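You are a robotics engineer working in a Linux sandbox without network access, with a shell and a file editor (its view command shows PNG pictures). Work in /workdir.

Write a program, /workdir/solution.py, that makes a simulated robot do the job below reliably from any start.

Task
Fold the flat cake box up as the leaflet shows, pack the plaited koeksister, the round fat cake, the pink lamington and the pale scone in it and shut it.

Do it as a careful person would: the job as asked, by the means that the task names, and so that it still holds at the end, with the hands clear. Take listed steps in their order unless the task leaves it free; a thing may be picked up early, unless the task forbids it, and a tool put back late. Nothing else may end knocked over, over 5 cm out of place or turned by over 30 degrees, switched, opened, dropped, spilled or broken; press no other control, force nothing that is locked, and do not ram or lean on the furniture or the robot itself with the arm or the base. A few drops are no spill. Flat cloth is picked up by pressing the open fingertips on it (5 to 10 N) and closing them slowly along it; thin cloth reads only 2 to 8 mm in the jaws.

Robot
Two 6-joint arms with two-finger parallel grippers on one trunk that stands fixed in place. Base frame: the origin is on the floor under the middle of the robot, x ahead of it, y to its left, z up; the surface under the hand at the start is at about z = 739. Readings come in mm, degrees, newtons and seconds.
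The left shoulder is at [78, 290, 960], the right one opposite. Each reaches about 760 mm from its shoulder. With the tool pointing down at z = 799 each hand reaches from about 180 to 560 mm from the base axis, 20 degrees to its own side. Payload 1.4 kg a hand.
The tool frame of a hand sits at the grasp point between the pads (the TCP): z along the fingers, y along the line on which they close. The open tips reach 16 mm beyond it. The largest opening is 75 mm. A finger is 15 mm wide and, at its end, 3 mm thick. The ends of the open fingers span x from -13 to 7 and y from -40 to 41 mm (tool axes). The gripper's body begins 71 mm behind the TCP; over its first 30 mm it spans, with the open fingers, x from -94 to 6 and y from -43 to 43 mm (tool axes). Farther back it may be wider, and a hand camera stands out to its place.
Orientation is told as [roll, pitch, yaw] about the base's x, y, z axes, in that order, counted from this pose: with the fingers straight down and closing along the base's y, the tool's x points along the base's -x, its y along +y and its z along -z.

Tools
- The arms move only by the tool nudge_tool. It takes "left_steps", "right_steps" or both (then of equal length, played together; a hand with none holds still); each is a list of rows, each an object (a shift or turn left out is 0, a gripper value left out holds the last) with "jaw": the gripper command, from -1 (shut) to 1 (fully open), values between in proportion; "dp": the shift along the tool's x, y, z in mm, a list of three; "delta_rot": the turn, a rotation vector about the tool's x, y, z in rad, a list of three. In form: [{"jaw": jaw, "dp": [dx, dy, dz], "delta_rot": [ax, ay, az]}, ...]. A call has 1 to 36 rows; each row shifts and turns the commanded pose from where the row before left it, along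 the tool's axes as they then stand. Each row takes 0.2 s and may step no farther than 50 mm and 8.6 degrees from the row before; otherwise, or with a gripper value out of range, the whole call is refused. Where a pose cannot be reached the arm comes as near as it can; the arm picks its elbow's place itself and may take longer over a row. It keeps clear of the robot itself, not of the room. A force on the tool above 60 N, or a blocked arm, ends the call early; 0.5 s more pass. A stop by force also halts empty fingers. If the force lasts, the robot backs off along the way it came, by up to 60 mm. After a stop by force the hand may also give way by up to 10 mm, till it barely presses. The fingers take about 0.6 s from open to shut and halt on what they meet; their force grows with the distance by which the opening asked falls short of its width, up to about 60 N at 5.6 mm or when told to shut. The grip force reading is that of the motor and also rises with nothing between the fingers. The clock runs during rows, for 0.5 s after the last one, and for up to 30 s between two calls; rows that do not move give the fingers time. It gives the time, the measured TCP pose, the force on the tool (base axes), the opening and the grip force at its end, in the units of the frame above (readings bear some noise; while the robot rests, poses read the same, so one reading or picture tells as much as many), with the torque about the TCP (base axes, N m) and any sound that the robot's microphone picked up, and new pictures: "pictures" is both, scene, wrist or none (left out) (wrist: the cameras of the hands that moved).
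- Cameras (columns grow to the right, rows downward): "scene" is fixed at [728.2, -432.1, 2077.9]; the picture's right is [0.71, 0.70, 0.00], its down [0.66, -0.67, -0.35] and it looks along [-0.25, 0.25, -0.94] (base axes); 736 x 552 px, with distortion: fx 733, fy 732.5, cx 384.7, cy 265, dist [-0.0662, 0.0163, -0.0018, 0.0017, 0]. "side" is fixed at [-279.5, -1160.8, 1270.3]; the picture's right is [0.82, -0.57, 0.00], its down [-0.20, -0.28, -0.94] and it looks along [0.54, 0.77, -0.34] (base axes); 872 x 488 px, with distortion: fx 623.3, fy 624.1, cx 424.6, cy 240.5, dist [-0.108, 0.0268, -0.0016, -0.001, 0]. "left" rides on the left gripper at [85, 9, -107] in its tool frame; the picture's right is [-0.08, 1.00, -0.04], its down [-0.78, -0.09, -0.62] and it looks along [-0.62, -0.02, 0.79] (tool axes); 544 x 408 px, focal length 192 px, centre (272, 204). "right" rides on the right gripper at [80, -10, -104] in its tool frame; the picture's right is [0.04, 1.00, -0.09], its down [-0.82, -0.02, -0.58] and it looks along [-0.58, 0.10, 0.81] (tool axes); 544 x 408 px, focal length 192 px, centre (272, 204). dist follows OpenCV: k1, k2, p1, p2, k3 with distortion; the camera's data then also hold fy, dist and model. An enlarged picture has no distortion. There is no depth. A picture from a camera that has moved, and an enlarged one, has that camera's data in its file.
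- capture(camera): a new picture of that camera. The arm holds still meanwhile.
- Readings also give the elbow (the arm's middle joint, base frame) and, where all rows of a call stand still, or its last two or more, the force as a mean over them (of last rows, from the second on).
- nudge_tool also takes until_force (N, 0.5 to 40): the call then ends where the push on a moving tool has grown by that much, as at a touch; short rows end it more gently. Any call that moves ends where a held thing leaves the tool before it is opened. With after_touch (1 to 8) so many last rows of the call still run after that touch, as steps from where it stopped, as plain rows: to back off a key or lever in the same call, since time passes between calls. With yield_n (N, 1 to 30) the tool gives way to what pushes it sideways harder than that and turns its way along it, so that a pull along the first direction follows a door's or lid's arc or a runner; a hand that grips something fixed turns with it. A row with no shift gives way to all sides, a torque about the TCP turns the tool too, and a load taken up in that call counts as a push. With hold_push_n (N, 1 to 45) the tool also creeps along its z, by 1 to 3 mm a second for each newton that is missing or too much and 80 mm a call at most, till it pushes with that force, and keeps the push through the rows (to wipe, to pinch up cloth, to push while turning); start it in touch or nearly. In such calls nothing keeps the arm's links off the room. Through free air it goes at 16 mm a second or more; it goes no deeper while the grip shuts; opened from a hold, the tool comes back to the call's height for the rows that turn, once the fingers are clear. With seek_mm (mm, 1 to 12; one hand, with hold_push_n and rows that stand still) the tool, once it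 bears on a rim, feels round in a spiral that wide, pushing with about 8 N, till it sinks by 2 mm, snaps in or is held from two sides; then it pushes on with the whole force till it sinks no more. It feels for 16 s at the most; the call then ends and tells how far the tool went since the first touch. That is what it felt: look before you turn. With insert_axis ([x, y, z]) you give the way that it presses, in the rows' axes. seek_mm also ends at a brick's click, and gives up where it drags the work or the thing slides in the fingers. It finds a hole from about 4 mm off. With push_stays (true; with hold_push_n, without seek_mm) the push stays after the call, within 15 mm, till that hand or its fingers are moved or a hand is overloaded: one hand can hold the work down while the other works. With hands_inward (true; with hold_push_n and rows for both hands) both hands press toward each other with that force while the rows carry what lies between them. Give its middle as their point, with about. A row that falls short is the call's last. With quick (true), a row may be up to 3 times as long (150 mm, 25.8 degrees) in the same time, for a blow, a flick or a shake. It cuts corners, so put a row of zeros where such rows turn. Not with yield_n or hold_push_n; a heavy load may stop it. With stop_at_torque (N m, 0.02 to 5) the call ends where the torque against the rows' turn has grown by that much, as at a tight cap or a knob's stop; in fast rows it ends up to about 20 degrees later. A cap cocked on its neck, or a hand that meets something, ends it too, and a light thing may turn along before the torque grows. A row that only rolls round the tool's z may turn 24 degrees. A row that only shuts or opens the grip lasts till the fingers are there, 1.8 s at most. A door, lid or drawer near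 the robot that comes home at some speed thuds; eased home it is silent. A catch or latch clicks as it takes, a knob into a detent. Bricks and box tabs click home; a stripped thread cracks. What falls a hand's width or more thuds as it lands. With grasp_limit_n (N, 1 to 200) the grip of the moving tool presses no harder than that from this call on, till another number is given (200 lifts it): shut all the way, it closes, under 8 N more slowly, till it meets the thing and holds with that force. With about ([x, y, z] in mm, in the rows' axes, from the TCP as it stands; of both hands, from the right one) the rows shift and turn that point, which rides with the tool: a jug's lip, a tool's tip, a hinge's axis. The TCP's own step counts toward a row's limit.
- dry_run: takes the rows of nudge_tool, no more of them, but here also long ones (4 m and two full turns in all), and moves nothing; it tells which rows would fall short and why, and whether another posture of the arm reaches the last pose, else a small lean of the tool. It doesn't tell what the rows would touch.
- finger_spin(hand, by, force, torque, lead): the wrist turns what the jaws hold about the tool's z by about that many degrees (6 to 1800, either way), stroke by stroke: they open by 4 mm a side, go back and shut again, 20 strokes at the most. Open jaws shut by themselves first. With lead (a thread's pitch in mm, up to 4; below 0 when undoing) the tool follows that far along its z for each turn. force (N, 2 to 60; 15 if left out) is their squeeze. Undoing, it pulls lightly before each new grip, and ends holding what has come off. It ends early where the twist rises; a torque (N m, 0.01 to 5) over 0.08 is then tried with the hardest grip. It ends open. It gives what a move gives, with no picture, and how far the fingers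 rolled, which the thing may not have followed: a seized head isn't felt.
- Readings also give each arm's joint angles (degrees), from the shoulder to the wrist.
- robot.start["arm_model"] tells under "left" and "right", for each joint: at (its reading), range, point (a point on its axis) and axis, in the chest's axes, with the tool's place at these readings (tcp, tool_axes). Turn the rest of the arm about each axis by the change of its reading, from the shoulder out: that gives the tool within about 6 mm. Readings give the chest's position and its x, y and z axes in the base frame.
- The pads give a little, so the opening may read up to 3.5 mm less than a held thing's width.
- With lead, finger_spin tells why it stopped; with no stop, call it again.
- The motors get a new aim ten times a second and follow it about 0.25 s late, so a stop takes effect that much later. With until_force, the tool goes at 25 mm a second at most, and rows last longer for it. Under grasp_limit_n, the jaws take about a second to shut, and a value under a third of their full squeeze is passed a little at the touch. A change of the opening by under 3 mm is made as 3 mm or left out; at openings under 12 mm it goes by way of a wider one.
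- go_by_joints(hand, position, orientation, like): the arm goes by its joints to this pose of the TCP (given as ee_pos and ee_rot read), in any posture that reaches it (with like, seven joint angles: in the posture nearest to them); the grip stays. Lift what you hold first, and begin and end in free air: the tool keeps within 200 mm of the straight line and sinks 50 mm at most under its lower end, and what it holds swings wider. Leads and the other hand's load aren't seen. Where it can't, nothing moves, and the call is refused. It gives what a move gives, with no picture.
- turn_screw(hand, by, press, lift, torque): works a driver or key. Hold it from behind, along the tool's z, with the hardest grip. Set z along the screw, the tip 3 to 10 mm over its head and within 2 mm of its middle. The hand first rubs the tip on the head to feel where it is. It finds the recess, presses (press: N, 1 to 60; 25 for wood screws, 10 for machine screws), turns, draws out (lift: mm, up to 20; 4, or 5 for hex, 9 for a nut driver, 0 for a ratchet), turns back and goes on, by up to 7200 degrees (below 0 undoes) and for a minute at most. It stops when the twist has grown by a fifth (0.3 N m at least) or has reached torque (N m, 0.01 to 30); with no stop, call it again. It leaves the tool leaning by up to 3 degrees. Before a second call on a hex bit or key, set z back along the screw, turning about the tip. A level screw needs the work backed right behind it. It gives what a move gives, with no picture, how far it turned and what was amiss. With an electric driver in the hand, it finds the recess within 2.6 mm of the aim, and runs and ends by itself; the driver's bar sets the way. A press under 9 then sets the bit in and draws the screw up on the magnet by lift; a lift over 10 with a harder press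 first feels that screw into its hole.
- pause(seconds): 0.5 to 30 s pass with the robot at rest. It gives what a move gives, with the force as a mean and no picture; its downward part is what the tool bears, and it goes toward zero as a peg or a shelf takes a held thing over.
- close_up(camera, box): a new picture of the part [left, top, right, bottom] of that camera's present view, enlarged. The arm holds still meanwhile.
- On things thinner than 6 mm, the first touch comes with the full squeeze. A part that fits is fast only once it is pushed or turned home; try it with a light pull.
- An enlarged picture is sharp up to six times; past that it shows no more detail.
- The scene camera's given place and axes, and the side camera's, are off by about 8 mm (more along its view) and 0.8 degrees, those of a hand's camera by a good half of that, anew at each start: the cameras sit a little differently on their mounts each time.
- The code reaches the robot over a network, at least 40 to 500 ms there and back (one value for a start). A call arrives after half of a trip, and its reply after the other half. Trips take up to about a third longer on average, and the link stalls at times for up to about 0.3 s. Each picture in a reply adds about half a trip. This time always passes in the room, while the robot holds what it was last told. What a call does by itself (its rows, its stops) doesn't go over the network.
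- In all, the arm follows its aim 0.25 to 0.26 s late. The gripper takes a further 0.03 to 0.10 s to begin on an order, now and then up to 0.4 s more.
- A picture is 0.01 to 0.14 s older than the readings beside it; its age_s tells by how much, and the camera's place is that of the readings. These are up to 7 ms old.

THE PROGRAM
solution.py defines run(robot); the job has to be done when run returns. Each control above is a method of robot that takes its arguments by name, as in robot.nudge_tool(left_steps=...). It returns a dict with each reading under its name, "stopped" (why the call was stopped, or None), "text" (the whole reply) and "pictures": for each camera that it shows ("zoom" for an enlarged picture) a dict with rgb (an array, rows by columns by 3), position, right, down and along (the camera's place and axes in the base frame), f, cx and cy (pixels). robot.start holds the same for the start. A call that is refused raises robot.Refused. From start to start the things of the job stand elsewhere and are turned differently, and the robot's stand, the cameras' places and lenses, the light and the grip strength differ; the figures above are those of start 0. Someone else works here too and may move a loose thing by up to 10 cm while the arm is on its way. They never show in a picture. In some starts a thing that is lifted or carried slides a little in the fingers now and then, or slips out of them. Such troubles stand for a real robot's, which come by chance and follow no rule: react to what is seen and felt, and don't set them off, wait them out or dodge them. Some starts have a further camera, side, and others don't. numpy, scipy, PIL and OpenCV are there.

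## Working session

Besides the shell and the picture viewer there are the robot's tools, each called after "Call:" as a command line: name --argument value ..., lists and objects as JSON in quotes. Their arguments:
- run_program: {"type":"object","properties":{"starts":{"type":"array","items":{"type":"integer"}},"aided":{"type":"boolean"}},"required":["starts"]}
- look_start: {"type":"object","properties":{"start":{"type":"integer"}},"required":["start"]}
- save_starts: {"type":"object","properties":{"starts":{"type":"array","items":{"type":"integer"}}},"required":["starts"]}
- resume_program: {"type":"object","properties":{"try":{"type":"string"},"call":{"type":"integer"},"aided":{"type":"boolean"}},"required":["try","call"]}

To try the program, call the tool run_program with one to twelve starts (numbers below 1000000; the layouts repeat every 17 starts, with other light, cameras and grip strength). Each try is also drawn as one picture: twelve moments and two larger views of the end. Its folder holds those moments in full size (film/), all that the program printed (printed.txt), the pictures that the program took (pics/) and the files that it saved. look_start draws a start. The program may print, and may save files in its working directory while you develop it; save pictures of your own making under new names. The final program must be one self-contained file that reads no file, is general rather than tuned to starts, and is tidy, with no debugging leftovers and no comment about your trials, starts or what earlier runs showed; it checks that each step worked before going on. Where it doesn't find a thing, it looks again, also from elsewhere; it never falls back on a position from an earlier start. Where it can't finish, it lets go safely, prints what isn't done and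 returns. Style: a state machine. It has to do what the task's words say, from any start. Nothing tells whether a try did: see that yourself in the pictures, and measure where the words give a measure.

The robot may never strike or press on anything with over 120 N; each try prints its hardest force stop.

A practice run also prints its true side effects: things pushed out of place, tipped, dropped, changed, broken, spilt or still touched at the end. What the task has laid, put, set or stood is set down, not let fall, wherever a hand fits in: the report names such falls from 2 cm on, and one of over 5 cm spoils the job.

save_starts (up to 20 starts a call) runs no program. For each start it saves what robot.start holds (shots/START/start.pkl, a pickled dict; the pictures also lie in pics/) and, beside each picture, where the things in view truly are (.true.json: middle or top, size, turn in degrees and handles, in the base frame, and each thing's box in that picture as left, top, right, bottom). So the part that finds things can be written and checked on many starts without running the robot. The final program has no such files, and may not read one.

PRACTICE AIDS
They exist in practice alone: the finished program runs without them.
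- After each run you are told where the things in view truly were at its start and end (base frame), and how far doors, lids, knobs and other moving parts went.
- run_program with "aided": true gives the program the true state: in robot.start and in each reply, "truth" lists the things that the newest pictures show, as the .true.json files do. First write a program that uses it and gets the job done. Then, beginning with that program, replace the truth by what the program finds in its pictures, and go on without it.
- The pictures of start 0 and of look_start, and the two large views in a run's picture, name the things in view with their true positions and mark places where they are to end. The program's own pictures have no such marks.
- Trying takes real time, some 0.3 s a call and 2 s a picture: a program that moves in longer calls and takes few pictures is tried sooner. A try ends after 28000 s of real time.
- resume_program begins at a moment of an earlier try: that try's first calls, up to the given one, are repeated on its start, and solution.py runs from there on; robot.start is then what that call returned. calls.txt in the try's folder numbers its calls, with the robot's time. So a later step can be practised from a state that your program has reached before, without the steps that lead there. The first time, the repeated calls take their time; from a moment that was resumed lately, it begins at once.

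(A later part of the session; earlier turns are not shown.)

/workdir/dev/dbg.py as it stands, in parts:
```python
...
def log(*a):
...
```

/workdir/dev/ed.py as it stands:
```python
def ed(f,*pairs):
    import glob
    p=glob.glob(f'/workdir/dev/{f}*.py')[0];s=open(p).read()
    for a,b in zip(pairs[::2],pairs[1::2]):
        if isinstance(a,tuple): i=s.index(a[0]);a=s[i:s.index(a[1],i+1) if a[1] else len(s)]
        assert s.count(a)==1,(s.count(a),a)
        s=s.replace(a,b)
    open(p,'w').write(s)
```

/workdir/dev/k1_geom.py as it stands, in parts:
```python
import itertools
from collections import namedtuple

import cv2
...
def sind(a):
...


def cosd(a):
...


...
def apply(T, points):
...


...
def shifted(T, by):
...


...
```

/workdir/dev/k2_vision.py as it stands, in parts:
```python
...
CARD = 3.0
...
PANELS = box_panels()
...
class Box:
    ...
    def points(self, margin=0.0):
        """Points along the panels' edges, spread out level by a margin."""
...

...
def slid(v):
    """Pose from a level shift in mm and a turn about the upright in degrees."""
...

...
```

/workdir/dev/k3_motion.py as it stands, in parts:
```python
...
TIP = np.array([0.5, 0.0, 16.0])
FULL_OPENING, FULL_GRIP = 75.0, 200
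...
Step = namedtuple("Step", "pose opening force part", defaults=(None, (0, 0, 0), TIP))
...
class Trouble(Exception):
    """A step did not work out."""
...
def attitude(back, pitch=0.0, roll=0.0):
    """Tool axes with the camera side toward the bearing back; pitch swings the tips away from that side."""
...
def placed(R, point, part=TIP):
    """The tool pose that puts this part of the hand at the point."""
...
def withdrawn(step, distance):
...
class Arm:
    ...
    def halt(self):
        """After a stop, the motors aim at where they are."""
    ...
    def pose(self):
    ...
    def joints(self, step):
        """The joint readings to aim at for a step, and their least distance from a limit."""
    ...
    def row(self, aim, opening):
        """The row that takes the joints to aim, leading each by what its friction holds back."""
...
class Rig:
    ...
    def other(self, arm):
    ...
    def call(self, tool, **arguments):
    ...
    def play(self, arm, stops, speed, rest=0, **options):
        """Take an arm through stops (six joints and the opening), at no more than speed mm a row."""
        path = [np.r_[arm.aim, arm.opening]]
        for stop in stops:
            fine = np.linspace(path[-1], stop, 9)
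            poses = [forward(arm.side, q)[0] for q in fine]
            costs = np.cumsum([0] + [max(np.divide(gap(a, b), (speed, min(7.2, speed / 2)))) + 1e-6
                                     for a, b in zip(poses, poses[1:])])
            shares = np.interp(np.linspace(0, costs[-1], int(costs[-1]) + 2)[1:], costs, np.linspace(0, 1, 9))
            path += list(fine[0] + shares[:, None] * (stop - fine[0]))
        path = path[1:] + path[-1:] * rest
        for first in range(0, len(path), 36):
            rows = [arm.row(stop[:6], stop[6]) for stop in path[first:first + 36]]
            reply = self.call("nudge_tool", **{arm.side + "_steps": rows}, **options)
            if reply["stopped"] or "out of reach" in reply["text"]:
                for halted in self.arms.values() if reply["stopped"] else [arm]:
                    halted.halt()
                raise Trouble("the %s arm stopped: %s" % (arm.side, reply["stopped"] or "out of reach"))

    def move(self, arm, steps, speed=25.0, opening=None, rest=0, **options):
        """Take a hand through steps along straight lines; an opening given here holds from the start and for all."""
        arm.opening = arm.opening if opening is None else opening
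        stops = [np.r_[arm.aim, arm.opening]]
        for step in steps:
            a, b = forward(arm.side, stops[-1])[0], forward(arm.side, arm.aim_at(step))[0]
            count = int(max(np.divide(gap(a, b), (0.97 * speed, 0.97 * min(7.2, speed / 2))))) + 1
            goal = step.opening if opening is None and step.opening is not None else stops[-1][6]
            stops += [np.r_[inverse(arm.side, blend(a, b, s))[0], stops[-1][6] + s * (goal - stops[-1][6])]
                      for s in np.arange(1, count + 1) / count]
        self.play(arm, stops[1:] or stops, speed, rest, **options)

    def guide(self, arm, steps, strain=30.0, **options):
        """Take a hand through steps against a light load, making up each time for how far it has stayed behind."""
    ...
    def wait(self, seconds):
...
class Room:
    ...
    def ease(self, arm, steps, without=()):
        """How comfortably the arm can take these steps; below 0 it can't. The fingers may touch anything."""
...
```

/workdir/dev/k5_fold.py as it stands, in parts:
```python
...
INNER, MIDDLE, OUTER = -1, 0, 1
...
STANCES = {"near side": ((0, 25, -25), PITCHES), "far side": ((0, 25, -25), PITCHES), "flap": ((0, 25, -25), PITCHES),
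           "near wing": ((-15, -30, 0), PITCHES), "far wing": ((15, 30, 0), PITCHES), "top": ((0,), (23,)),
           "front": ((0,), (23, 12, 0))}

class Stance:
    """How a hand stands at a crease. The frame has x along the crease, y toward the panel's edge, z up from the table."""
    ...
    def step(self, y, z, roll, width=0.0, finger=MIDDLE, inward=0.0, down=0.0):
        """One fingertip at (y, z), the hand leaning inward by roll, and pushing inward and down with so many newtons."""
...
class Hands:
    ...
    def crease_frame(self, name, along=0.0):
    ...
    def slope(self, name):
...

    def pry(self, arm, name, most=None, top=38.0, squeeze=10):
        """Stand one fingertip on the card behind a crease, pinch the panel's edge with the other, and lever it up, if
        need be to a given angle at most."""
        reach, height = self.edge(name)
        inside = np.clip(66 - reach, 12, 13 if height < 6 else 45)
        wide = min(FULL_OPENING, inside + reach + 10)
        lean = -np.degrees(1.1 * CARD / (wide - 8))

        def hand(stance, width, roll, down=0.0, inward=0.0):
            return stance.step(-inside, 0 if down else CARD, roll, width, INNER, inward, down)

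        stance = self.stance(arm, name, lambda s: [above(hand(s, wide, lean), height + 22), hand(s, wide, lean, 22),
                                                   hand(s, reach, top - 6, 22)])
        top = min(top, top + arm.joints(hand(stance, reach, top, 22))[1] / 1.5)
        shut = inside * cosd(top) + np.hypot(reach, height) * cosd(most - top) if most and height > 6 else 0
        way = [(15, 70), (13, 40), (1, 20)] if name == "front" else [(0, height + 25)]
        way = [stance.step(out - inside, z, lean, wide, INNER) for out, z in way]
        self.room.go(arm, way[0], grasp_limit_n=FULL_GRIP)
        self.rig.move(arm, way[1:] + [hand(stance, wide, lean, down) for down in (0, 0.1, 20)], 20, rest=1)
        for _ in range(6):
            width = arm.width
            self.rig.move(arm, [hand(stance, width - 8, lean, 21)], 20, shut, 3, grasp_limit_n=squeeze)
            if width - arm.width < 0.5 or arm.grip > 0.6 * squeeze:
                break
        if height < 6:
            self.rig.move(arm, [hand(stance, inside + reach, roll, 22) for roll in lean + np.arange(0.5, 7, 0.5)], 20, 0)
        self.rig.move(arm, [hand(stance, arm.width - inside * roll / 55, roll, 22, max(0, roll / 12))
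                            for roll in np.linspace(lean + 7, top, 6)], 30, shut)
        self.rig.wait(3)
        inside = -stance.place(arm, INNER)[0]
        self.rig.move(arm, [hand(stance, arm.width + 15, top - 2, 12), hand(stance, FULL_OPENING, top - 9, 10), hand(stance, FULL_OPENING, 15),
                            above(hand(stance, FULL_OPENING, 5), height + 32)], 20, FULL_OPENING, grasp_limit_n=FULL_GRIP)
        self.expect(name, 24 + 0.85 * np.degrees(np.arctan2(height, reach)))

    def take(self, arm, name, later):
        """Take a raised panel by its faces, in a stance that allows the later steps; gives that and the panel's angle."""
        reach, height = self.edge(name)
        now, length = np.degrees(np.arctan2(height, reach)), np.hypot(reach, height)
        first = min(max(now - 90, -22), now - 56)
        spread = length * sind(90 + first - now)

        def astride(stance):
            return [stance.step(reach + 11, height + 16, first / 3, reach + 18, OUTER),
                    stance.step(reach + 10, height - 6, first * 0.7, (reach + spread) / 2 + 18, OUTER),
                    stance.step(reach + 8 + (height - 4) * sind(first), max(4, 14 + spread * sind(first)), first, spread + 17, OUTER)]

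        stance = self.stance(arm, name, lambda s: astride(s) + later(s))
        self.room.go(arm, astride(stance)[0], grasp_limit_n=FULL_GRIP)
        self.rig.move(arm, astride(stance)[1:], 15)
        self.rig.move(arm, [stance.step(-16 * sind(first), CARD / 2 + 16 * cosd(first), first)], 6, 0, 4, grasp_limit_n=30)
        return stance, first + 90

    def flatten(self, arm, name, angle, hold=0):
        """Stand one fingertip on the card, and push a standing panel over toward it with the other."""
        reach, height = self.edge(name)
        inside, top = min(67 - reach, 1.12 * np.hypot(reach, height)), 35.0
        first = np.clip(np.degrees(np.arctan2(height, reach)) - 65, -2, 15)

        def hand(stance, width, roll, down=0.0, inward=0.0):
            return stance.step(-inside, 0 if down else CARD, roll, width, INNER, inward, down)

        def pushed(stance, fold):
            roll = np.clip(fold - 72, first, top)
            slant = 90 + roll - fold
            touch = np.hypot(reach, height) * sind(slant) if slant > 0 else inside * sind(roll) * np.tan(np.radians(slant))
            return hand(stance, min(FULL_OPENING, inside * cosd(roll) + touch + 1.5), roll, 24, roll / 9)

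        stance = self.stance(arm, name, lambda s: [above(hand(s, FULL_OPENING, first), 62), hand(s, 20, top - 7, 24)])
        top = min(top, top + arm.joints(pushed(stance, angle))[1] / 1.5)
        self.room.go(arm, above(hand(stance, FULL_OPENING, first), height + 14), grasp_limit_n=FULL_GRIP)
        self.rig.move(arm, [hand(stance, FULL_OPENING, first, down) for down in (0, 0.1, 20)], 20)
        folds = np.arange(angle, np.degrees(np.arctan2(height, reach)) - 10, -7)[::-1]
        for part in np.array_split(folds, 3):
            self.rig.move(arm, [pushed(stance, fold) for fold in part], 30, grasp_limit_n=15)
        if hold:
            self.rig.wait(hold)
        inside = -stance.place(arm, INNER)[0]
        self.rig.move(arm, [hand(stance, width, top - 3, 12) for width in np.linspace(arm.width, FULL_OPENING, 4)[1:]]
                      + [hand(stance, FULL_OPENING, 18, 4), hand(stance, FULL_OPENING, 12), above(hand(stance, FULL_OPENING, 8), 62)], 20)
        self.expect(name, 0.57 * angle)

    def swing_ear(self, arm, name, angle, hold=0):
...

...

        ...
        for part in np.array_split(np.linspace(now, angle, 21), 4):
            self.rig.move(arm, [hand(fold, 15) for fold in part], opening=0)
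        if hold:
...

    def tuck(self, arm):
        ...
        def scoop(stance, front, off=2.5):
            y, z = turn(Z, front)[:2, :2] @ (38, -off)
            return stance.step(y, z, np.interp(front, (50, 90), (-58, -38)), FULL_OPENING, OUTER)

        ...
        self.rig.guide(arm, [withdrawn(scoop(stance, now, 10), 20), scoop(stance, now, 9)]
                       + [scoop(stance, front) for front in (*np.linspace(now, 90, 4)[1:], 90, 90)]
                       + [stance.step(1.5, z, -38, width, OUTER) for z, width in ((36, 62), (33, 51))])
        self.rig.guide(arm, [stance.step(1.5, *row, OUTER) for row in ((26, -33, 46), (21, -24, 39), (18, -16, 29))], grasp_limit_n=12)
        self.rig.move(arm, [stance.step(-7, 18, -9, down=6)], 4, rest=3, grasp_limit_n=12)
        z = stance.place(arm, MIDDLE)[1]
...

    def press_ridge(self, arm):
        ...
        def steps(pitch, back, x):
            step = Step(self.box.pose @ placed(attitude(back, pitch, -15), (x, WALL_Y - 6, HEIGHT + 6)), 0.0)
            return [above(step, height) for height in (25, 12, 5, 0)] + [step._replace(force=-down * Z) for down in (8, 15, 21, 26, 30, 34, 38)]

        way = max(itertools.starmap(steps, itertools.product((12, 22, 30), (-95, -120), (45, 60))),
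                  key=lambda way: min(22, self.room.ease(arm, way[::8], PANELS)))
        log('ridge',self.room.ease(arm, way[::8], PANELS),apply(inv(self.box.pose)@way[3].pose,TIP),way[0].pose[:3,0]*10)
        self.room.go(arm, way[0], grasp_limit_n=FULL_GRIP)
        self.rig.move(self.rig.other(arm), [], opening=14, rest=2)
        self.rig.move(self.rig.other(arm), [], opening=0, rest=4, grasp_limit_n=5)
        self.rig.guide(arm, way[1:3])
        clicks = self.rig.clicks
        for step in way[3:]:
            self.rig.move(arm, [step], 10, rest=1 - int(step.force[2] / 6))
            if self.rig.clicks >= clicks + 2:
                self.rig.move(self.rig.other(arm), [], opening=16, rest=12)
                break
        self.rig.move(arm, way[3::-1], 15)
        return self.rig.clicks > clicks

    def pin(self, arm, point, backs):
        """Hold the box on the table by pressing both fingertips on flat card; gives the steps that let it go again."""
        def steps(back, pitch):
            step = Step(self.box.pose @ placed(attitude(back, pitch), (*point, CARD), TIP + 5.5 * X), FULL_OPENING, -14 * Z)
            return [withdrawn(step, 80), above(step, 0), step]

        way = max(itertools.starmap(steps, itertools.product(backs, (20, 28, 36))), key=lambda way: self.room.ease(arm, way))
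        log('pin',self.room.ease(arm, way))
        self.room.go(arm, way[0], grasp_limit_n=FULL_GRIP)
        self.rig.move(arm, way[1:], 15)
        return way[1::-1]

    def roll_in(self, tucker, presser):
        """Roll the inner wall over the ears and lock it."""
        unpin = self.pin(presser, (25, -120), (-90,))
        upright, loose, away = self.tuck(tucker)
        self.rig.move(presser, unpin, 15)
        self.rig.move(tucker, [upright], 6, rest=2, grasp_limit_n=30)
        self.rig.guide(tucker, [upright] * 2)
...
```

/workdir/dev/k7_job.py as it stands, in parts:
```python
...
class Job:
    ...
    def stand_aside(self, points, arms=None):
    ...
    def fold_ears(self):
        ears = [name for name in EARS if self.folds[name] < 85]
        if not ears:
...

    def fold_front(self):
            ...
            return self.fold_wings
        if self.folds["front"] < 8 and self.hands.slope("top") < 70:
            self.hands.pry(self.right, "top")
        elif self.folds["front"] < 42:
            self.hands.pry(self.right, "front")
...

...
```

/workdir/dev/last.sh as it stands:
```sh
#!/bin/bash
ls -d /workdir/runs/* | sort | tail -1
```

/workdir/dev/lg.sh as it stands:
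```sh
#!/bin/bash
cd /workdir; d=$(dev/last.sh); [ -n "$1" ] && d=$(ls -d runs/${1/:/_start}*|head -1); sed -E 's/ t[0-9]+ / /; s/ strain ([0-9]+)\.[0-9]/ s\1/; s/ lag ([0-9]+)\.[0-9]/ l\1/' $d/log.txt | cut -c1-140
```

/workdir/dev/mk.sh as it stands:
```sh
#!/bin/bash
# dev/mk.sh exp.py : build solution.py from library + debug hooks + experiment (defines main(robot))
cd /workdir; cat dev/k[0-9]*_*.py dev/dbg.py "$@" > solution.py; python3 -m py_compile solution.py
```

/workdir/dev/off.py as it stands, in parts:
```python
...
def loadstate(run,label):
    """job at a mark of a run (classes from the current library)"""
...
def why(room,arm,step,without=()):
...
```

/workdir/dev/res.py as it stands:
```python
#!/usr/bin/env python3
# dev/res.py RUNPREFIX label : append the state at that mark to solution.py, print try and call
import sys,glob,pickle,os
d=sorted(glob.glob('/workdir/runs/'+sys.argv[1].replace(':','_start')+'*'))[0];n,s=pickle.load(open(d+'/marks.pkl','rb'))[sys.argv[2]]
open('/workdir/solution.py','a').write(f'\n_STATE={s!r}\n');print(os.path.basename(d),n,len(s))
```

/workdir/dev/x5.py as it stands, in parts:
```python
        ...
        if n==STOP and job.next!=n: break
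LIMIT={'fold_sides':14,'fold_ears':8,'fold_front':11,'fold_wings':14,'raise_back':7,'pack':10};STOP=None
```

```bash
cd /workdir; dev/lg.sh 057:5 | awk '/== fold_front9 /{f=1} f' | awk '/== fold_front11 /{exit} {print}' | cut -c1-110; dev/lg.sh 057:12 | awk '/== fold_front10 /{f=1} f' | tail -n +11 | head -28 | cut -c1-110
```

```text
== fold_front9 320 cpu 16.2
pin 12.4
#321 r[27 -140 78] F[-2 0 2] w75
#322 r[25 -114 4] F[2 0 15] w75
stance front 3.2 [-50.   81.5   0. ] [-8.7  0.  -5. ]
#323 l[-65 131 67] F[2 0 0] w75
#324 l[-56 112 60] F[-3 4 3] w75 s2 l1
#325 l[-44 98 53] F[-3 4 3] w75 s2 l1
#326 l[-45 86 58] F[5 -1 -5] w75 |398,-229 y-4 TILT1 F45 s6 l3
#327 l[-45 77 56] F[-3 4 -1] w75 F53 B1 s14 l8
#328 l[-46 64 58] F[0 3 -1] w75 F70 s19 l6
#329 l[-46 61 58] F[-2 5 2] w75 F76 s22 l4
#330 l[-46 59 59] F[-1 4 4] w75 F79 s23 l2
#331 l[-46 63 54] F[0 3 4] w62 g3 |398,-229 y-4 F83 T10 I70 B-0 s24 l1
#332 l[-46 86 38] F[0 0 1] w49 g3 |398,-234 y-3 F53 T14 I106 STOP:stopped in row 1 (left hand): the held thing
TROUBLE the left arm stopped: stopped in row 1 (left hand): the held thing left the tool; the commanded pose i
== fold_front10 332 cpu 16.4
#333 l[-60 100 103] F[-1 2 -2] w75 F45 T12 I72
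#334 r[23 -124 71] F[0 1 -2] w75
#335 r[-181 -150 193] F[1 0 1] w75
#336 l[-176 369 190] F[2 -2 1] w75
pin 12.4
#340 r[26 -143 76] F[-4 1 0] w75
#341 r[23 -117 4] F[-5 1 18] w75
stance front -0.3 [-50.   81.5   0. ] [-8.7  0.  -5. ]
#342 l[-66 123 72] F[0 0 2] w75
#343 l[-54 113 60] F[-2 2 1] w75 s2 l1
#344 l[-46 96 54] F[-3 3 1] w75 s3 l1
#345 l[-44 86 59] F[-2 1 -6] w75 |398,-234 y-3 TILT1 F46 s2 l5
#346 l[-45 76 58] F[0 3 -2] w75 F57 s8 l7
#347 l[-45 63 58] F[3 1 -2] w75 |398,-234 y-3 F74 s13 l6
#348 l[-45 59 60] F[-5 8 0] w75 |398,-234 y-3 TILT1 F81 s13 l1
#349 l[-45 59 60] F[0 3 1] w75 |398,-234 y-3 F82 s14 l1
#350 l[-45 60 57] F[0 2 2] w62 F88 s12 l1
#351 l[-45 63 52] F[0 3 1] w51 F90 fFE91 s10 l3
#352 l[-45 63 48] F[-7 11 5] w47 F90 I76 s7 l7
#353 l[-43 65 39] F[-2 4 4] w38 g1 T16 I97 s11 l8
#354 l[-42 67 32] F[-2 6 5] w29 g2 T19 I116 s17 l8
#355 l[-41 72 30] F[-2 4 8] w16 g9 T30 I131 nS89 nFE90
#356 (l w15 g8) r[24 -144 78] F[0 1 -2] w75 T31
#357 l[-42 75 27] F[-7 13 0] w9 g28 |393,-233 y-4 TILT1 T51 I125
#358 l[-40 76 27] F[2 -4 0] w8 g28 |392,-233 y-4 T55 I123 s2 l2
#359 l[-41 77 27] F[0 2 0] w8 g28 |391,-233 y-4 TILT1 s3 l1
ridge 21.3 [60.  75.5 57. ] [-2.6 -8.4 -4.8]
#360 (l w8 g28) r[65 77 78] F[-2 -1 1] w0 g40 T56
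#361 l[-41 75 31] F[1 -1 0] w12 g3 |392,-233 y-4 T45 I125
#362 l[-41 75 31] F[0 -2 0] w12 g2
#363 (l w12 g3) r[66 76 67] F[2 0 2] w0 g40 s2 l1
#364 (l w12 g3) r[64 77 61] F[4 0 1] w0 g40 s2 l1
#365 (l w12 g3) r[66 77 55] F[7 0 0] w0 g40 |391,-233 y-4
#366 (l w12 g3) r[66 77 55] F[-2 -1 10] w0 g40 |391,-233 y-4 TILT1
#367 (l w10 g8) r[65 77 56] F[1 0 16] w0 g40 |391,-233 y-4 T52 I123
#368 (l w9 g36) r[64 77 55] F[-1 -1 22] w0 g40 T70 I110
#369 (l w9 g36) r[63 78 55] F[-2 0 27] w0 g40
#370 (l w9 g37) r[60 78 52] F[2 0 30] w0 g40
#371 (l w9 g36) r[60 79 51] F[1 -1 34] w0 g40 fFE90
#372 (l w9 g36) r[60 79 52] F[2 0 36] w0 g40
#373 (l w9 g36) r[65 77 80] F[-3 -1 -2] w0 g40
#374 l[-38 91 85] F[6 -7 -2] w50 |390,-238 y-3 F52 T41 I77 nFE88
#375 r[-167 -257 193] F[2 -1 0] w75
#376 l[-168 372 188] F[1 0 1] w75
#398 l[-45 61 61] F[-4 9 3] w75 g1 F78 s11 l4
#399 l[-45 57 63] F[2 1 -3] w75 |425,-139 y0 F82 s11 l0
#400 l[-44 57 63] F[-1 4 1] w75 s11 l0
#401 l[-43 59 58] F[1 -1 2] w62 |425,-139 y1 F89 s8 l2
#402 l[-45 65 53] F[-1 2 2] w51 |425,-140 y1 F87 nFE90 s6 l2
#403 l[-42 69 43] F[-2 4 3] w46 F79 s7 l2
#404 l[-41 68 35] F[-2 6 -1] w37 F84 T39 I88 s8 l3
#405 l[-41 69 30] F[-2 5 4] w29 F86 T43 I99 s9 l5
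#406 l[-40 74 27] F[-1 3 9] w12 g9 F90 T54 I120 L1
#407 (l w12 g8) r[20 -152 72] F[2 0 -1] w75 |425,-140 y1 TILT1 T55 L-0
#408 l[-40 76 27] F[-1 3 0] w8 g29 |422,-136 y1 TILT1 T62 I117 fFE90
#409 l[-40 76 26] F[2 -3 0] w8 g29 |422,-136 y1 s1 l0
#410 l[-41 77 27] F[3 -2 0] w8 g29 |422,-137 y1 s0 l0
ridge 22.2 [45.  75.5 57. ] [-5.5 -8.1 -2. ]
#411 (l w8 g29) r[52 71 75] F[10 3 0] w0 g41
#412 l[-41 74 27] F[2 0 0] w14 g2 |422,-136 y0 T51 I118
#413 l[-40 77 26] F[0 1 0] w8 g30 |420,-138 y0 TILT1 T55 I123
#414 (l w8 g30) r[48 74 66] F[-5 -2 0] w0 g40 s9 l3
#415 (l w8 g30) r[51 74 59] F[-7 -2 0] w0 g41 s9 l1
#416 (l w8 g30) r[50 73 54] F[-7 -2 3] w0 g41
#417 (l w8 g30) r[50 73 54] F[1 1 10] w0 g41 T56
#418 (l w8 g30) r[49 74 54] F[1 0 16] w0 g41 I122
#419 (l w8 g30) r[49 74 53] F[1 1 22] w0 g42
#420 (l w8 g29) r[47 74 52] F[1 1 26] w0 g41 T58
#421 (l w8 g30) r[46 74 51] F[0 0 30] w0 g41 I121
#422 (l w8 g29) r[44 74 47] F[-3 -1 32] w0 g40
#423 (l w8 g30) r[45 74 48] F[1 0 35] w0 g41
#424 (l w8 g29) r[49 74 77] F[-8 -3 -2] w0 g41
```

```bash
cd /workdir; for s in 0 12 8; do echo "## $s"; dev/lg.sh 057:$s | awk '/== fold_ears /{f=1} f' | awk -v e="fold_front$([ $s = 0 ] && echo 5 || echo 3)" '$2==e{exit} {print}' | grep -E '^#.* w[0-6]|F\[.* (1[5-9]|2[0-9])\]|^==' | cut -c1-90; done
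```

```text
## 0
== fold_ears 207 cpu 11.5
#209 r[5 161 2] F[-1 -2 22] w74
#210 r[6 157 3] F[-1 0 22] w69 g9 |395,-225 y-3
#211 r[6 156 6] F[0 2 21] w67 g12 T4 I3
#212 r[0 149 24] F[-2 5 24] w60 g5 |395,-226 y-3 T34 I16 nS92 nFE95
#213 (r w58 g7) |394,-228 y-4 T32 nFE92 fFE91
== fold_front1 218 cpu 11.9
#220 r[5 162 2] F[0 -1 21] w74
#221 r[6 157 2] F[0 0 22] w69 g6 |394,-227 y-3
#222 r[-1 151 24] F[4 2 21] w57 g9 |393,-229 y-4 T40 I18 nS92
#223 (r w56 g8) nFE89
== fold_front2 228 cpu 12.2
#230 r[5 159 2] F[1 0 20] w74
#231 r[6 156 3] F[-1 -1 20] w70 g8
#232 r[0 145 22] F[0 1 25] w57 g10 T50 I21
#233 (r w57 g9)
== fold_front3 238 cpu 12.6
#240 r[5 156 2] F[1 -1 22] w75
#241 r[6 151 2] F[-1 0 23] w68 g8 |392,-228 y-3
#242 r[0 139 22] F[0 3 22] w50 g6 T63 I25
#243 (r w49 g8) T60
== fold_front4 248 cpu 13.0
#250 r[4 149 2] F[-1 -4 21] w74
#251 r[6 145 3] F[-1 2 20] w68 g8 |392,-227 y-3
#252 r[-1 132 21] F[0 -2 26] w49 g3 T68 I28
#253 (r w13 g8) T122 I21
## 12
== fold_ears 247 cpu 13.0
#249 r[5 160 2] F[-4 -3 21] w75
#250 r[5 156 2] F[0 0 21] w66 g8 |435,-243 y5
#251 r[5 155 5] F[0 2 21] w66 g8 T4 I3
#252 r[1 146 24] F[-1 3 25] w60 g9 T10 I45
#253 (r w59 g7) T9 I46
== fold_front1 258 cpu 13.5
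#260 r[7 160 2] F[-1 -1 21] w75
#261 r[8 153 2] F[1 0 20] w65 g7 |435,-240 y5
#262 r[5 147 21] F[-2 -3 34] w48 g4 |438,-246 y6 T2 I73 fS90 fFE89
#263 (r w41 g12) |438,-258 y6 T0 I65 nS90 nFE84
== fold_front2 268 cpu 14.0
#270 r[8 158 2] F[0 0 22] w75 |436,-258 y6
#271 r[8 150 2] F[1 0 24] w62 g5 |436,-255 y6
#272 r[9 149 3] F[0 2 21] w59 g13 I36
#273 r[7 127 10] F[3 1 16] w10 g13 T7 I134 fS92 fFE92
#274 (r w10 g8) T1 I139
## 8
== fold_ears 203 cpu 11.3
#205 r[4 161 2] F[-1 0 21] w75
#206 r[5 157 2] F[0 0 22] w67 g9 |411,-237 y-3
#207 r[5 156 5] F[0 2 22] w65 g10 T4 I4
#208 r[1 151 18] F[3 3 20] w43 |409,-244 y-4 T7 I5 nS91 nFE88 fFE86
== fold_front1 214 cpu 11.6
#216 r[3 161 2] F[1 0 21] w74
#217 r[4 158 2] F[-2 -1 20] w71 g7
#218 r[0 140 17] F[2 -1 24] w42 T10 I7
== fold_front2 224 cpu 12.0
#226 r[5 161 2] F[-1 0 22] w75
#227 r[5 158 2] F[1 1 21] w68 g8
#228 r[0 149 23] F[2 4 22] w55 g5 |409,-242 y-4 T29 I31
#229 (r w51 g6) |408,-247 y-4 T26 I29 nFE84
```

```bash
cd /workdir; dev/lg.sh 057:1 | awk '/== fold_ears1 /{f=1} f' | awk '/== fold_ears2 /{exit} {print}' | cut -c1-100;  dev/lg.sh 057:1 | awk '/== fold_ears5 /{f=1} f' | awk '/== fold_ears6 /{exit} {print}' | cut -c1-100; dev/lg.sh 057:1 | awk '/== fold_ears7 /{f=1} f' | cut -c1-100;  dev/lg.sh 057:12 | awk '/== fold_sides9 /{f=1} f' | awk '/== fold_sides11 /{exit} {print}' | cut -c1-100
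```

```text
== fold_ears1 184 cpu 10.8
#185 r[-113 -109 65] F[-1 0 1] w50
#186 r[-100 -115 31] F[-3 2 0] w50
#187 r[-97 -118 31] F[0 1 -1] w2 g55 |396,-231 y-2 nS89 nBE-16 fBE91
#188 r[-70 -114 27] F[-2 1 12] w2 g55 |390,-227 y2 TILT2 B2 nS90 nBE23
#189 r[-48 -94 28] F[-3 1 12] w2 g55 |389,-227 y2 TILT1 B1 nS92 nBE66
#190 r[-46 -69 29] F[-3 0 11] w2 g55 |379,-218 y9 B0 nBE102
#191 r[-62 -43 30] F[3 -4 12] w2 g55 nBE146
#192 t386
#193 r[-45 -83 30] F[1 1 -2] w2 g55 |376,-219 y9 TILT1 nBE82
#194 r[-45 -83 68] F[2 -1 -2] w36 |376,-219 y9
#195 r[-107 40 188] F[4 0 1] w75
== fold_ears5 235 cpu 12.3
#236 r[111 106 68] F[-4 -2 0] w50
#237 r[89 116 31] F[12 2 -2] w50 fFE-37
#238 r[89 116 31] F[0 0 0] w2 g54 |401,-237 y1 fS89 fFE-7
#239 r[65 111 32] F[-3 -1 13] w2 g55 fFE33
#240 r[51 91 31] F[4 -1 14] w2 g55 fS90 fFE74
#241 r[53 65 31] F[2 2 14] w2 g55 fS91 fFE115
#242 r[63 53 32] F[0 2 14] w2 g55 |421,-262 y17 fS90 nFE93 fFE138
#243 t497
#244 r[53 90 31] F[8 -1 -2] w2 g55 |420,-262 y17 fFE76
#245 r[54 90 66] F[-7 0 -2] w36 |420,-263 y17
#246 r[-136 7 189] F[2 -2 2] w75
== fold_ears7 258 cpu 13.1
#259 r[48 86 69] F[-12 -4 0] w50
#260 r[48 88 34] F[0 -1 1] w50
#261 r[48 91 32] F[0 -1 0] w2 g55 |401,-241 y0
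#262 r[48 78 33] F[-1 -2 15] w2 g55 fFE95
#263 r[51 64 33] F[4 2 15] w2 g55 fFE116
#264 r[59 53 33] F[1 2 16] w2 g55 fFE136
#265 r[67 46 33] F[-1 0 14] w2 g55 |408,-250 y6 fFE149
#266 |408,-251 y6
#267 r[47 82 32] F[0 1 -2] w2 g56 fFE86
#268 r[48 83 67] F[0 1 -2] w36 fS89
#269 r[-123 -33 190] F[3 1 1] w75
== fold_ears8 272 cpu 13.5
== end 272 cpu 13.5
== fold_sides9 150 cpu 9.6
stance far side 14.0 [86.5  0.   0. ] [-10.   0.   0.]
#151 r[98 0 53] F[8 -1 0] w75
#152 r[97 -1 0] F[-2 -1 21] w74
#153 r[95 0 1] F[-1 -1 19] w65 g12 |432,-236 y1
#154 r[82 0 21] F[4 0 21] w45 g7 fS97
#155 fS128
#156 r[100 -1 68] F[-4 0 0] w75 fS66
#157 r[-208 9 201] F[1 0 2] w75
== fold_sides10 160 cpu 10.0
stance far side 14.0 [86.5  0.   0. ] [-10.   0.   0.]
#161 r[78 1 68] F[2 0 -1] w75
#162 r[75 2 2] F[3 0 21] w75
#163 r[66 4 12] F[4 -2 24] w59 |433,-236 y1 fS96
#164 r[54 3 11] F[4 -1 24] w35 fS134
#165 r[51 3 9] F[4 -1 26] w29 g12 fS144 fFE-20 fBE-20
#166 (r w27 g9) fS147 fFE-30 fBE-30
#167 r[76 0 70] F[0 0 -2] w75 fS87 fFE-14 fBE-14
#168 r[-209 12 200] F[1 1 1] w75
```

```bash
cd /workdir
cat dev/fake.py | head -70
```

```text
"""Offline smoke test: runs solution.py against a robot that tracks perfectly and touches nothing."""
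import runpy,pickle,sys,numpy as np,glob,json,os,copy
from scipy.spatial.transform import Rotation as Ro
s=int(sys.argv[1]) if len(sys.argv)>1 else 4
class Robot:
    class Refused(Exception): pass
    lim=200
    def __init__(r):
        r.start=pickle.load(open(f'/workdir/shots/{s}/start.pkl','rb'));r.start['truth']=[t for f in glob.glob(f'/workdir/shots/{s}/pics/*.true.json') for t in json.load(open(f))['things']]
        r.s=dict(r.start);r.s.update(text='',stopped=None)
    def nudge_tool(r,**k):
        D=np.diag([-1.,1,-1]);r.s=dict(r.s);r.lim=k.get('grasp_limit_n',r.lim)
        for h in('left','right'):
            for row in k.get(h+'_steps',[]):
                assert np.linalg.norm(row['dp'])<=50*(3 if k.get('quick') else 1) and np.degrees(np.linalg.norm(row['delta_rot']))<=8.6*(3 if k.get('quick') else 1),row
                R=Ro.from_euler('xyz',r.s[h+'_ee_rot'],degrees=True).as_matrix()@D
                r.s[h+'_ee_pos']=r.s[h+'_ee_pos']+R@row['dp'];r.s[h+'_ee_rot']=Ro.from_matrix(R@Ro.from_rotvec(row['delta_rot']).as_matrix()@D).as_euler('xyz',degrees=True)
                r.s[h+'_width']=(row['jaw']+1)*37.5 or 50*(r.lim==10);r.s['t']+=.2
        r.s['t']+=.7;return r.s
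    def pause(r,seconds): r.s['t']+=seconds;return r.s
    def capture(r,camera): return r.s
    def close_up(r,camera,box): return dict(r.s,pictures={'zoom':r.s['pictures'][camera]})
os.makedirs('/tmp/fake',exist_ok=True);os.chdir('/tmp/fake')
g={'__name__':'sol'};exec(compile(open('/workdir/solution.py').read(),'/workdir/solution.py','exec'),g);rb=Robot()
if g.get('_STATE'):
    st=rb.start;rb.start={};g['restore'](rb)
    for h,a in g['job'].rig.arms.items():
        rb.s[h+'_ee_pos']=a.command[:3,3];rb.s[h+'_ee_rot']=Ro.from_matrix(a.command[:3,:3]@np.diag([-1.,1,-1])).as_euler('xyz',degrees=True)
    rb.s['truth']=list(g['_TRUTH'].values());rb.start=rb.s
g['run'](rb)
```

```bash
cd /workdir; cat > /tmp/e.py <<'E'
exec(open('dev/ed.py').read())
ed('k1','import itertools\n','import itertools\nimport re\n')
ed('k3',('        for first in range(0, len(path), 36):','    def move('),'''        other = self.other(arm)
        other_stop = np.r_[other.aim, other.opening]
        for first in range(0, len(path), 36):
            rows = [arm.row(stop[:6], stop[6]) for stop in path[first:first + 36]]
            reply = self.call("nudge_tool", **{arm.side + "_steps": rows}, **options)
            if reply["stopped"] or "out of reach" in reply["text"]:
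                for halted in (arm, other) if reply["stopped"] else (arm,):
                    halted.halt()
                gave_way = re.search(r"row (\\d+).*left the tool", reply["stopped"] or "")
                if not gave_way:
                    raise Trouble("the %s arm stopped: %s" % (arm.side, reply["stopped"] or "out of reach"))
                self.play(other, [other_stop], 20)
                return self.play(arm, path[first + int(gave_way[1]) - 1:], speed, **options)

''',
'''"""Take an arm through stops (six joints and the opening), at no more than speed mm a row."""''',
'''"""Take an arm through stops (six joints and the opening), at no more than speed mm a row.

        Card that gives way between the jaws ends a call early; both arms then go on from where they were."""''')
ed('k5',
'''        inside = np.clip(66 - reach, 12, 13 if height < 6 else 45)
        wide = min(FULL_OPENING, inside + reach + 10)
        lean = -np.degrees(1.1 * CARD / (wide - 8))
''','''        inside = np.clip(67 - reach, 11, 16 if height < 6 else 45)
        wide = min(FULL_OPENING, inside + reach + 8)
        lean = -np.degrees(1.5 * CARD / (wide - 8))
''',
('        if height < 6:\n','        self.rig.wait(3)'),
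'''        slow = np.r_[np.arange(lean, 4, 0.5 if height < 6 else 2), np.arange(4, 20, 1.2)] if height < 14 else [4]
        self.rig.move(arm, [hand(stance, arm.width - inside * roll / 55, roll, min(26, 30 - roll / 4.75), 3)
                            for roll in (*slow, *np.arange(top, slow[-1], -5)[::-1])], 30, shut)
''',
'squeeze=10):','squeeze=12):',
'''"top": ((0,), (23,)),
           "front": ((0,), (23, 12, 0))}''','''"top": ((0,), (23,)),
           "inner": ((0, 25, -25), (20, 10, 30)), "front": ((0,), (23, 12, 0))}''',
'''    def flatten(self''','''    def crease_inner(self, arm, angle=128.0):
        """Take the raised inner wall by its faces, and fold it over while its crease is pressed on the table."""
        def hand(stance, fold, down=0.0):
            return stance.step(16 * cosd(fold), CARD / 2 + 16 * sind(fold), fold - 90, down=down)

        stance, now = self.take(arm, "inner", lambda s: [hand(s, 68, 16), hand(s, angle - 4, 16)])
        self.rig.move(arm, [hand(stance, fold, 16) for fold in np.linspace(now, angle, 12)], 20, rest=1)
        self.rig.wait(4)
        self.rig.move(arm, [hand(stance, fold, 16) for fold in np.linspace(angle, 80, 6)] + [hand(stance, 80)], 20)
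        self.rig.move(arm, [hand(stance, 80)] * 3 + [withdrawn(hand(stance, 80), 55)], opening=40, grasp_limit_n=FULL_GRIP)
        self.box.folds.update(top=8.0, inner=0.57 * angle)

    def flatten(self''',
'6, 0, 4, grasp_limit_n=30)','6, 0, 4, grasp_limit_n=40)',
'(50, 90), (-58, -38)','(50, 90), (-58, -50)',
('                       + [scoop(stance, front) for front in (*np','        self.rig.move(arm, [stance.step(-7, 18'),
'''                       + [scoop(stance, front) for front in (*np.linspace(now, 94, 5)[1:], 94)]
                       + [stance.step(*row, OUTER) for row in ((-1, 40, -50, 52), (0, 34, -44, 46), (1, 27, -35, 42),
                                                               (1.5, 21, -24, 37), (1.5, 18, -16, 29))])
''',
('        self.rig.move(self.rig.other(arm), [], opening=14, rest=2)','        self.rig.move(arm, way[3::-1], 15)'),
'''        self.rig.guide(arm, way[1:3])
        holder, clicks = self.rig.other(arm), self.rig.clicks

        def press(down, rest):
            self.rig.move(arm, [way[3]._replace(force=self.box.pose[:3, :3] @ (0, -down / 15, -down))], 10, rest=rest)
            log('  W',holder.width,holder.grip)
            return self.rig.clicks >= clicks + 2

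        def hold(opening):
            self.rig.move(holder, [], opening=opening, rest=4, grasp_limit_n=FULL_GRIP)
            log('  W',opening,holder.width,holder.grip)

        press(10, 1)
        hold(24)
        any(press(down, rest) for down, rest in ((16, 3), (22, 3), (28, 14)))
        press(3, 4)
        for opening in (12, 10.5, 9.5, 8.5, 7.5, 6.5, 5.5):
            hold(opening + 6)
            hold(opening)
        for opening in (8.5, 7.5, 9.5, 6.5):
            press(3, 3)
            hold(opening + 6)
            hold(opening)
            if any(press(down, 4) for down in (12, 18, 24, 29, 34)):
                hold(16)
                self.rig.wait(2)
                break
''',
" + [step._replace(force=-down * Z) for down in (8, 15, 21, 26, 30, 34, 38)]"," + [step._replace(force=-30 * Z)]",
"min(22, self.room.ease(arm, way[::8], PANELS))","min(22, self.room.ease(arm, way[::4], PANELS))",
"log('ridge',self.room.ease(arm, way[::8], PANELS)","log('ridge',self.room.ease(arm, way[::4], PANELS)",
"self.rig.move(arm, [hand(fold, 15) for fold in part], opening=0)","self.rig.move(arm, [hand(fold, np.clip(fold / 5, 15, 23)) for fold in part], opening=0)",
)
ed('k7','''        if self.folds["front"] < 8 and self.hands.slope("top") < 70:
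            self.hands.pry(self.right, "top")
''','''        if self.folds["front"] < 8 and self.hands.slope("top") < 28:
            self.hands.pry(self.right, "top", 75)
        elif self.folds["front"] < 8 and self.hands.slope("top") < 62:
            self.hands.crease_inner(self.right)
''','self.folds[name] < 85]','self.folds[name] < 83]')
ed('x5',"LIMIT={'fold_sides':14,'fold_ears':8,'fold_front':11,'fold_wings':14,'raise_back':7,'pack':10}","LIMIT={'fold_sides':18,'fold_ears':12,'fold_front':14,'fold_wings':16,'raise_back':8,'pack':12,'shut':2}")
E
python3 /tmp/e.py; cat > dev/x6.py <<'E'
def main(robot):
    h=job.hands;F=job.folds
    F.update(top=10.,inner=20.)
    for x,y,p in((412,-240,0),(385,-225,0),(440,-245,5),(404,-335,1),(395,-226,-5),(440,-200,-8)):
        job.box.pose=shifted(slid((x,y,p)),job.box.pose[2,3]*Z);F.update(top=10.,inner=19.)
        try: h.crease_inner(job.right)
        except Trouble as e: log('T',e)
    F.update(top=0.,inner=0.);h.pry(job.right,'top',75)
    for x,y,p in((402,-135,-2),(434,-135,0),(398,-229,-4),(415,-125,-4)):
        job.box.pose=shifted(slid((x,y,p)),job.box.pose[2,3]*Z);F.update(top=10.,inner=70.,front=48.)
        try: job.stand_aside(job.box.points());h.roll_in(job.left,job.right)
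        except Trouble as e: log('T',e)
E
dev/mk.sh dev/x6.py; python3 dev/res.py 057:0 fold_ears; python3 dev/fake.py 0; grep -v '^#' /tmp/fake/log.txt | cut -c1-150
```

```text
057_start0 207 13760
stance inner 14.0 [  0.  139.3   0. ] [-9.4  0.  -3.4]
stance inner 12.3 [  0.  139.3   0. ] [-9.4  0.  -3.4]
stance inner 14.0 [ -0.  139.3   0. ] [-9.4  0.  -3.4]
stance inner 14.0 [  0.  139.3   0. ] [-9.4  0.  -3.4]
stance inner 14.0 [  0.  139.3   0. ] [-9.4  0.  -3.4]
stance inner 14.0 [  0.  139.3   0. ] [-9.4  0.  -3.4]
stance top 2.7 [  0.  132.5   0. ] [-9.2  0.  -3.9]
pin 21.1
T the left hand can't get at the front
pin 21.1
T the left hand can't get at the front
pin 12.3
T the left hand can't get at the front
pin 21.1
T the left hand can't get at the front
== end 268 cpu 2.5
```

```bash
cd /workdir; cat dev/off.py | cut -c1-260
```

```text
import glob,json,pickle,time,sys,os
for _f in sorted(glob.glob('/workdir/dev/k[0-9]*_*.py')): exec(compile(open(_f).read(),_f,'exec'))
from PIL import Image
np.set_printoptions(suppress=True,linewidth=170,precision=2)
def loadpic(p):
    c=json.load(open(p+'.json'));c['rgb']=np.array(Image.open(p+'.png').convert('RGB'));return c
def truth(s):
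    T={}
    for f in glob.glob(f'/workdir/shots/{s}/pics/*.true.json'):
        for t in json.load(open(f))['things']: T[t['name']]=t
    return T
def start(s): return pickle.load(open(f'/workdir/shots/{s}/start.pkl','rb'))
def montage(ims,n,w,out='/workdir/pics/m.png',g=0.75):
    ims=[cv2.resize(np.clip(i,0,255).astype(np.uint8),(w,int(w*i.shape[0]/i.shape[1])),interpolation=cv2.INTER_AREA) for i in ims]
    h=max(i.shape[0] for i in ims);W=np.zeros((h*((len(ims)+n-1)//n),n*w,3),np.uint8)
    for k,i in enumerate(ims): W[(k//n)*h:(k//n)*h+i.shape[0],(k%n)*w:(k%n+1)*w]=i
    Image.fromarray((255*(W/255)**g).astype(np.uint8)).save(out)
def rundir(d):
    d=str(d).replace(':','_start');return sorted(glob.glob(f'/workdir/runs/{d}*'))[0]
def loadrun(d):
    """records of a run; those with a picture get 'pic' (path) """
    d=rundir(d)
    R=pickle.load(open(d+'/rec.pkl','rb'));fs=sorted(f[:-4] for f in glob.glob(d+'/pics/*.png'))
    rs=[r for r in R if r['tool'] in('capture','close_up')]
    for r,f in zip(rs[::-1],fs[::-1]): r['pic']=f
    return R
def tbox(b): return pose(turn(Z,b['yaw']-180),np.array(b['centre'])-[0,0,1.5])
def loadstate(run,label):
    """job at a mark of a run (classes from the current library)"""
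    import io,base64,zlib
    d=rundir(run);n,s=pickle.load(open(d+'/marks.pkl','rb'))[label]
    class J: pass
    class U(pickle.Unpickler):
        def persistent_load(s,p): return None if p[0] in('robot','reply') else globals().get(p[1],J) if p[0]=='class' else np.zeros(p[1],np.float32)
    return U(io.BytesIO(zlib.decompress(base64.b64decode(s)))).load()[0]
def log(*a): pass
def why(room,arm,step,without=()):
    aim,m=arm.joints(step);o=room.rig.other(arm);nb=o.balls(o.q,o.width);b=arm.balls(aim,step.opening or 0);body=b[2*len(FINGER_BALLS):]
    bl=room.blocks(without)
    return f"q{aim.round().astype(int)} m{m:.0f} plat{arm.body_gap(b):.0f} oth{ball_gap(b,nb):.0f} blk{block_gap(body,bl):.0f} tab{(body[:,2]-body[:,3]).min()-room.box.pose[2,3]:.0f}"
```

```bash
cd /workdir; cat > /tmp/a.py <<'E'
exec(open('dev/off.py').read())
job=loadstate('057:0','fold_front9');h=job.hands;L=job.left;F=job.folds
F.update(top=10.,inner=70.,front=48.)
for x,y,p in((402,-135,-2),(434,-135,0),(398,-229,-4)):
  job.box.pose=shifted(slid((x,y,p)),job.box.pose[2,3]*Z)
  for along in(-50,-25):
   for pitch in(44,37,30,20):
    s=Stance(h.crease_frame('front',along),180,pitch)
    st=[s.step(33,22,-58,75,OUTER),s.step(2.5,38,-50,75,OUTER),s.step(2.5,38,-44,75,OUTER),s.step(2.5,38,-38,75,OUTER),s.step(-1,40,-50,52,OUTER),s.step(-3.4,22,0,9),s.step(-3.4,22,15,9)]
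    print(x,y,along,pitch,[round(job.room.ease(L,[t],['front','top','inner'])) for t in st],why(job.room,L,st[1],['front','top','inner']))
E
python3 /tmp/a.py
```

```text
402 -135 -50 44 [-21, -22, -22, -22, -22, -22, -23] q[-52  30 144 -59 -12 -70] m29 plat-16 oth203 blk64 tab57
402 -135 -50 37 [-16, -17, -17, -17, -17, -17, -18] q[-49  28 142 -52  -2 -68] m33 plat-11 oth203 blk68 tab69
402 -135 -50 30 [-8, -9, -9, -10, -9, -10, -11] q[-45  28 139 -45   7 -66] m36 plat-3 oth203 blk73 tab81
402 -135 -50 20 [6, 5, 5, 5, 5, 4, 3] q[-41  29 132 -34  19 -62] m43 plat11 oth203 blk76 tab91
402 -135 -25 44 [4, 3, 3, 3, 3, 3, 2] q[-49  31 140 -57  -9 -68] m31 plat9 oth207 blk61 tab57
402 -135 -25 37 [9, 8, 8, 8, 8, 8, 7] q[-45  30 138 -50   0 -66] m37 plat14 oth208 blk68 tab69
402 -135 -25 30 [17, 16, 16, 15, 13, 8, 7] q[-42  30 134 -42   9 -64] m41 plat22 oth209 blk74 tab81
402 -135 -25 20 [31, 17, 17, 17, 13, 8, 7] q[-38  32 126 -30  21 -60] m49 plat36 oth209 blk75 tab91
434 -135 -50 44 [6, 7, 7, 7, 7, 6, 5] q[-49  32 140 -56 -11 -69] m32 plat13 oth207 blk64 tab57
434 -135 -50 37 [11, 11, 11, 11, 11, 8, 5] q[-46  31 137 -50  -2 -68] m38 plat17 oth209 blk68 tab69
434 -135 -50 30 [18, 15, 15, 15, 12, 8, 6] q[-42  30 133 -42   7 -66] m42 plat25 oth210 blk73 tab81
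434 -135 -50 20 [32, 15, 15, 15, 12, 8, 5] q[-38  32 126 -31  19 -62] m49 plat38 oth210 blk75 tab91
434 -135 -25 44 [14, 17, 17, 17, 13, 8, 6] q[-46  34 135 -54  -8 -68] m34 plat38 oth212 blk61 tab57
434 -135 -25 37 [21, 17, 17, 17, 13, 8, 7] q[-43  33 132 -47   1 -66] m41 plat42 oth215 blk68 tab69
434 -135 -25 30 [30, 17, 17, 17, 13, 8, 7] q[-40  33 128 -40  10 -64] m47 plat50 oth217 blk74 tab81
434 -135 -25 20 [43, 17, 17, 17, 13, 8, 7] q[-36  35 121 -28  21 -60] m54 plat63 oth218 blk75 tab91
398 -229 -50 44 [-20, -23, -23, -23, -22, -23, -23] q[-60  38 125 -47 -17 -73] m41 plat-17 oth123 blk64 tab57
398 -229 -50 37 [-14, -17, -17, -17, -17, -18, -27] q[-57  37 123 -42  -8 -72] m46 plat-11 oth124 blk68 tab69
398 -229 -50 30 [-6, -9, -9, -10, -8, -11, -30] q[-54  37 120 -36   1 -70] m48 plat-3 oth126 blk73 tab81
398 -229 -50 20 [9, 6, 6, 5, 7, 3, -126] q[-50  39 113 -27  13 -67] m51 plat12 oth127 blk78 tab91
398 -229 -25 44 [5, 2, 2, 2, 3, 2, -25] q[-57  40 121 -45 -15 -71] m43 plat8 oth124 blk61 tab57
398 -229 -25 37 [11, 8, 8, 8, 8, 7, -26] q[-54  39 119 -40  -6 -70] m48 plat14 oth127 blk68 tab69
398 -229 -25 30 [19, 16, 16, 15, 13, 8, -112] q[-51  39 115 -34   3 -69] m49 plat22 oth129 blk74 tab81
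398 -229 -25 20 [34, 17, 17, 17, 13, 8, -137] q[-48  41 108 -24  15 -65] m53 plat37 oth132 blk78 tab91
```

```bash
cd /workdir; cat > /tmp/a.py <<'E'
exec(open('dev/off.py').read())
job=loadstate('057:0','fold_front9');h=job.hands;L=job.left;R=job.right;F=job.folds
F.update(top=10.,inner=70.,front=48.)
print(L.foot[:3,3],apply(L.foot,(200,-50,870)))
for x,y,p in((415,-125,-4),(434,-135,0)):
  job.box.pose=shifted(slid((x,y,p)),job.box.pose[2,3]*Z)
  R.q=R.joints(Step(job.box.pose @ placed(attitude(-90, 28), (25,-120, CARD), TIP + 5.5 * X)))[0]
  for along in(-50,-35):
   for pitch in(37,30,20):
    s=Stance(h.crease_frame('front',along),180,pitch)
    st=[withdrawn(s.step(33,22,-58,75,OUTER),40),s.step(33,22,-58,75,OUTER),s.step(2.5,38,-50,75,OUTER),s.step(2.5,38,-38,75,OUTER),s.step(-3.4,22,0,9),s.step(8,80,-20,50)]
    print(x,y,along,pitch,[round(job.room.ease(L,[t],['front','top','inner'])) for t in st],why(job.room,L,st[0],['front','top','inner']))
E
python3 /tmp/a.py; sed -n '/def tuck(/,/def press_ridge/p' dev/k5_fold.py
```

```text
[35.31 -8.13 -7.07] [226.2  -56.18 865.08]
415 -125 -50 37 [-19, 3, 0, 0, -1, 1] q[-34  30 157 -73  15 -66] m15 plat-13 oth169 blk69 tab67
415 -125 -50 30 [-7, 11, 8, 7, 6, 10] q[-30  27 152 -61  25 -62] m23 plat-1 oth170 blk70 tab78
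415 -125 -50 20 [15, 26, 15, 15, 8, 33] q[-25  28 143 -44  37 -55] m32 plat21 oth171 blk71 tab84
415 -125 -35 37 [-4, 18, 15, 14, 8, 16] q[-33  30 154 -70  16 -65] m18 plat2 oth166 blk65 tab67
415 -125 -35 30 [8, 26, 16, 16, 8, 25] q[-28  29 149 -59  26 -61] m26 plat14 oth167 blk68 tab78
415 -125 -35 20 [30, 41, 16, 16, 8, 46] q[-24  29 139 -41  38 -54] m36 plat36 oth168 blk71 tab84
434 -135 -50 37 [-13, 11, 11, 11, 8, 12] q[-38  30 154 -72   8 -69] m16 plat-7 oth169 blk69 tab67
434 -135 -50 30 [-2, 18, 15, 15, 8, 20] q[-33  29 150 -62  19 -66] m25 plat4 oth170 blk69 tab78
434 -135 -50 20 [19, 32, 15, 15, 8, 41] q[-28  29 142 -47  32 -60] m33 plat25 oth171 blk72 tab84
434 -135 -35 37 [2, 20, 16, 16, 8, 27] q[-36  31 152 -70  10 -68] m18 plat8 oth166 blk66 tab67
434 -135 -35 30 [13, 28, 16, 16, 8, 34] q[-31  30 147 -60  20 -65] m28 plat19 oth167 blk68 tab78
434 -135 -35 20 [34, 41, 16, 16, 8, 48] q[-27  30 138 -44  33 -59] m37 plat40 oth168 blk72 tab84
    def tuck(self, arm):
        """Push the front wall upright with one fingertip and the inner wall down with the other, and shut the jaws on the
        doubled wall; gives the steps that hold it upright, let it go and leave it."""
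        def scoop(stance, front, off=2.5):
            y, z = turn(Z, front)[:2, :2] @ (38, -off)
            return stance.step(y, z, np.interp(front, (50, 90), (-58, -50)), FULL_OPENING, OUTER)

        now = self.box.folds["front"]
        stance = self.stance(arm, "front", lambda s: [withdrawn(scoop(s, now, 10), 40), scoop(s, now, 10), scoop(s, 90),
                                                      s.step(-3.4, 22, 0, 9), s.step(8, 80, -20, 50)], ((-50,), (37, 44, 30)))
        self.room.go(arm, withdrawn(scoop(stance, now, 10), 40), grasp_limit_n=FULL_GRIP)
        self.rig.guide(arm, [withdrawn(scoop(stance, now, 10), 20), scoop(stance, now, 9)]
                       + [scoop(stance, front) for front in (*np.linspace(now, 94, 5)[1:], 94)]
                       + [stance.step(*row, OUTER) for row in ((-1, 40, -50, 52), (0, 34, -44, 46), (1, 27, -35, 42),
                                                               (1.5, 21, -24, 37), (1.5, 18, -16, 29))])
        self.rig.move(arm, [stance.step(-7, 18, -9, down=6)], 4, rest=3, grasp_limit_n=12)
        z = stance.place(arm, MIDDLE)[1]
        if arm.width > 35 or z > 34:
            raise Trouble("the inner wall doesn't go down")
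        return [stance.step(-3.4, z, 0), stance.step(-3.4, z, 0, 50), stance.step(8, 80, -20, 50)]

    def press_ridge(self, arm):
```

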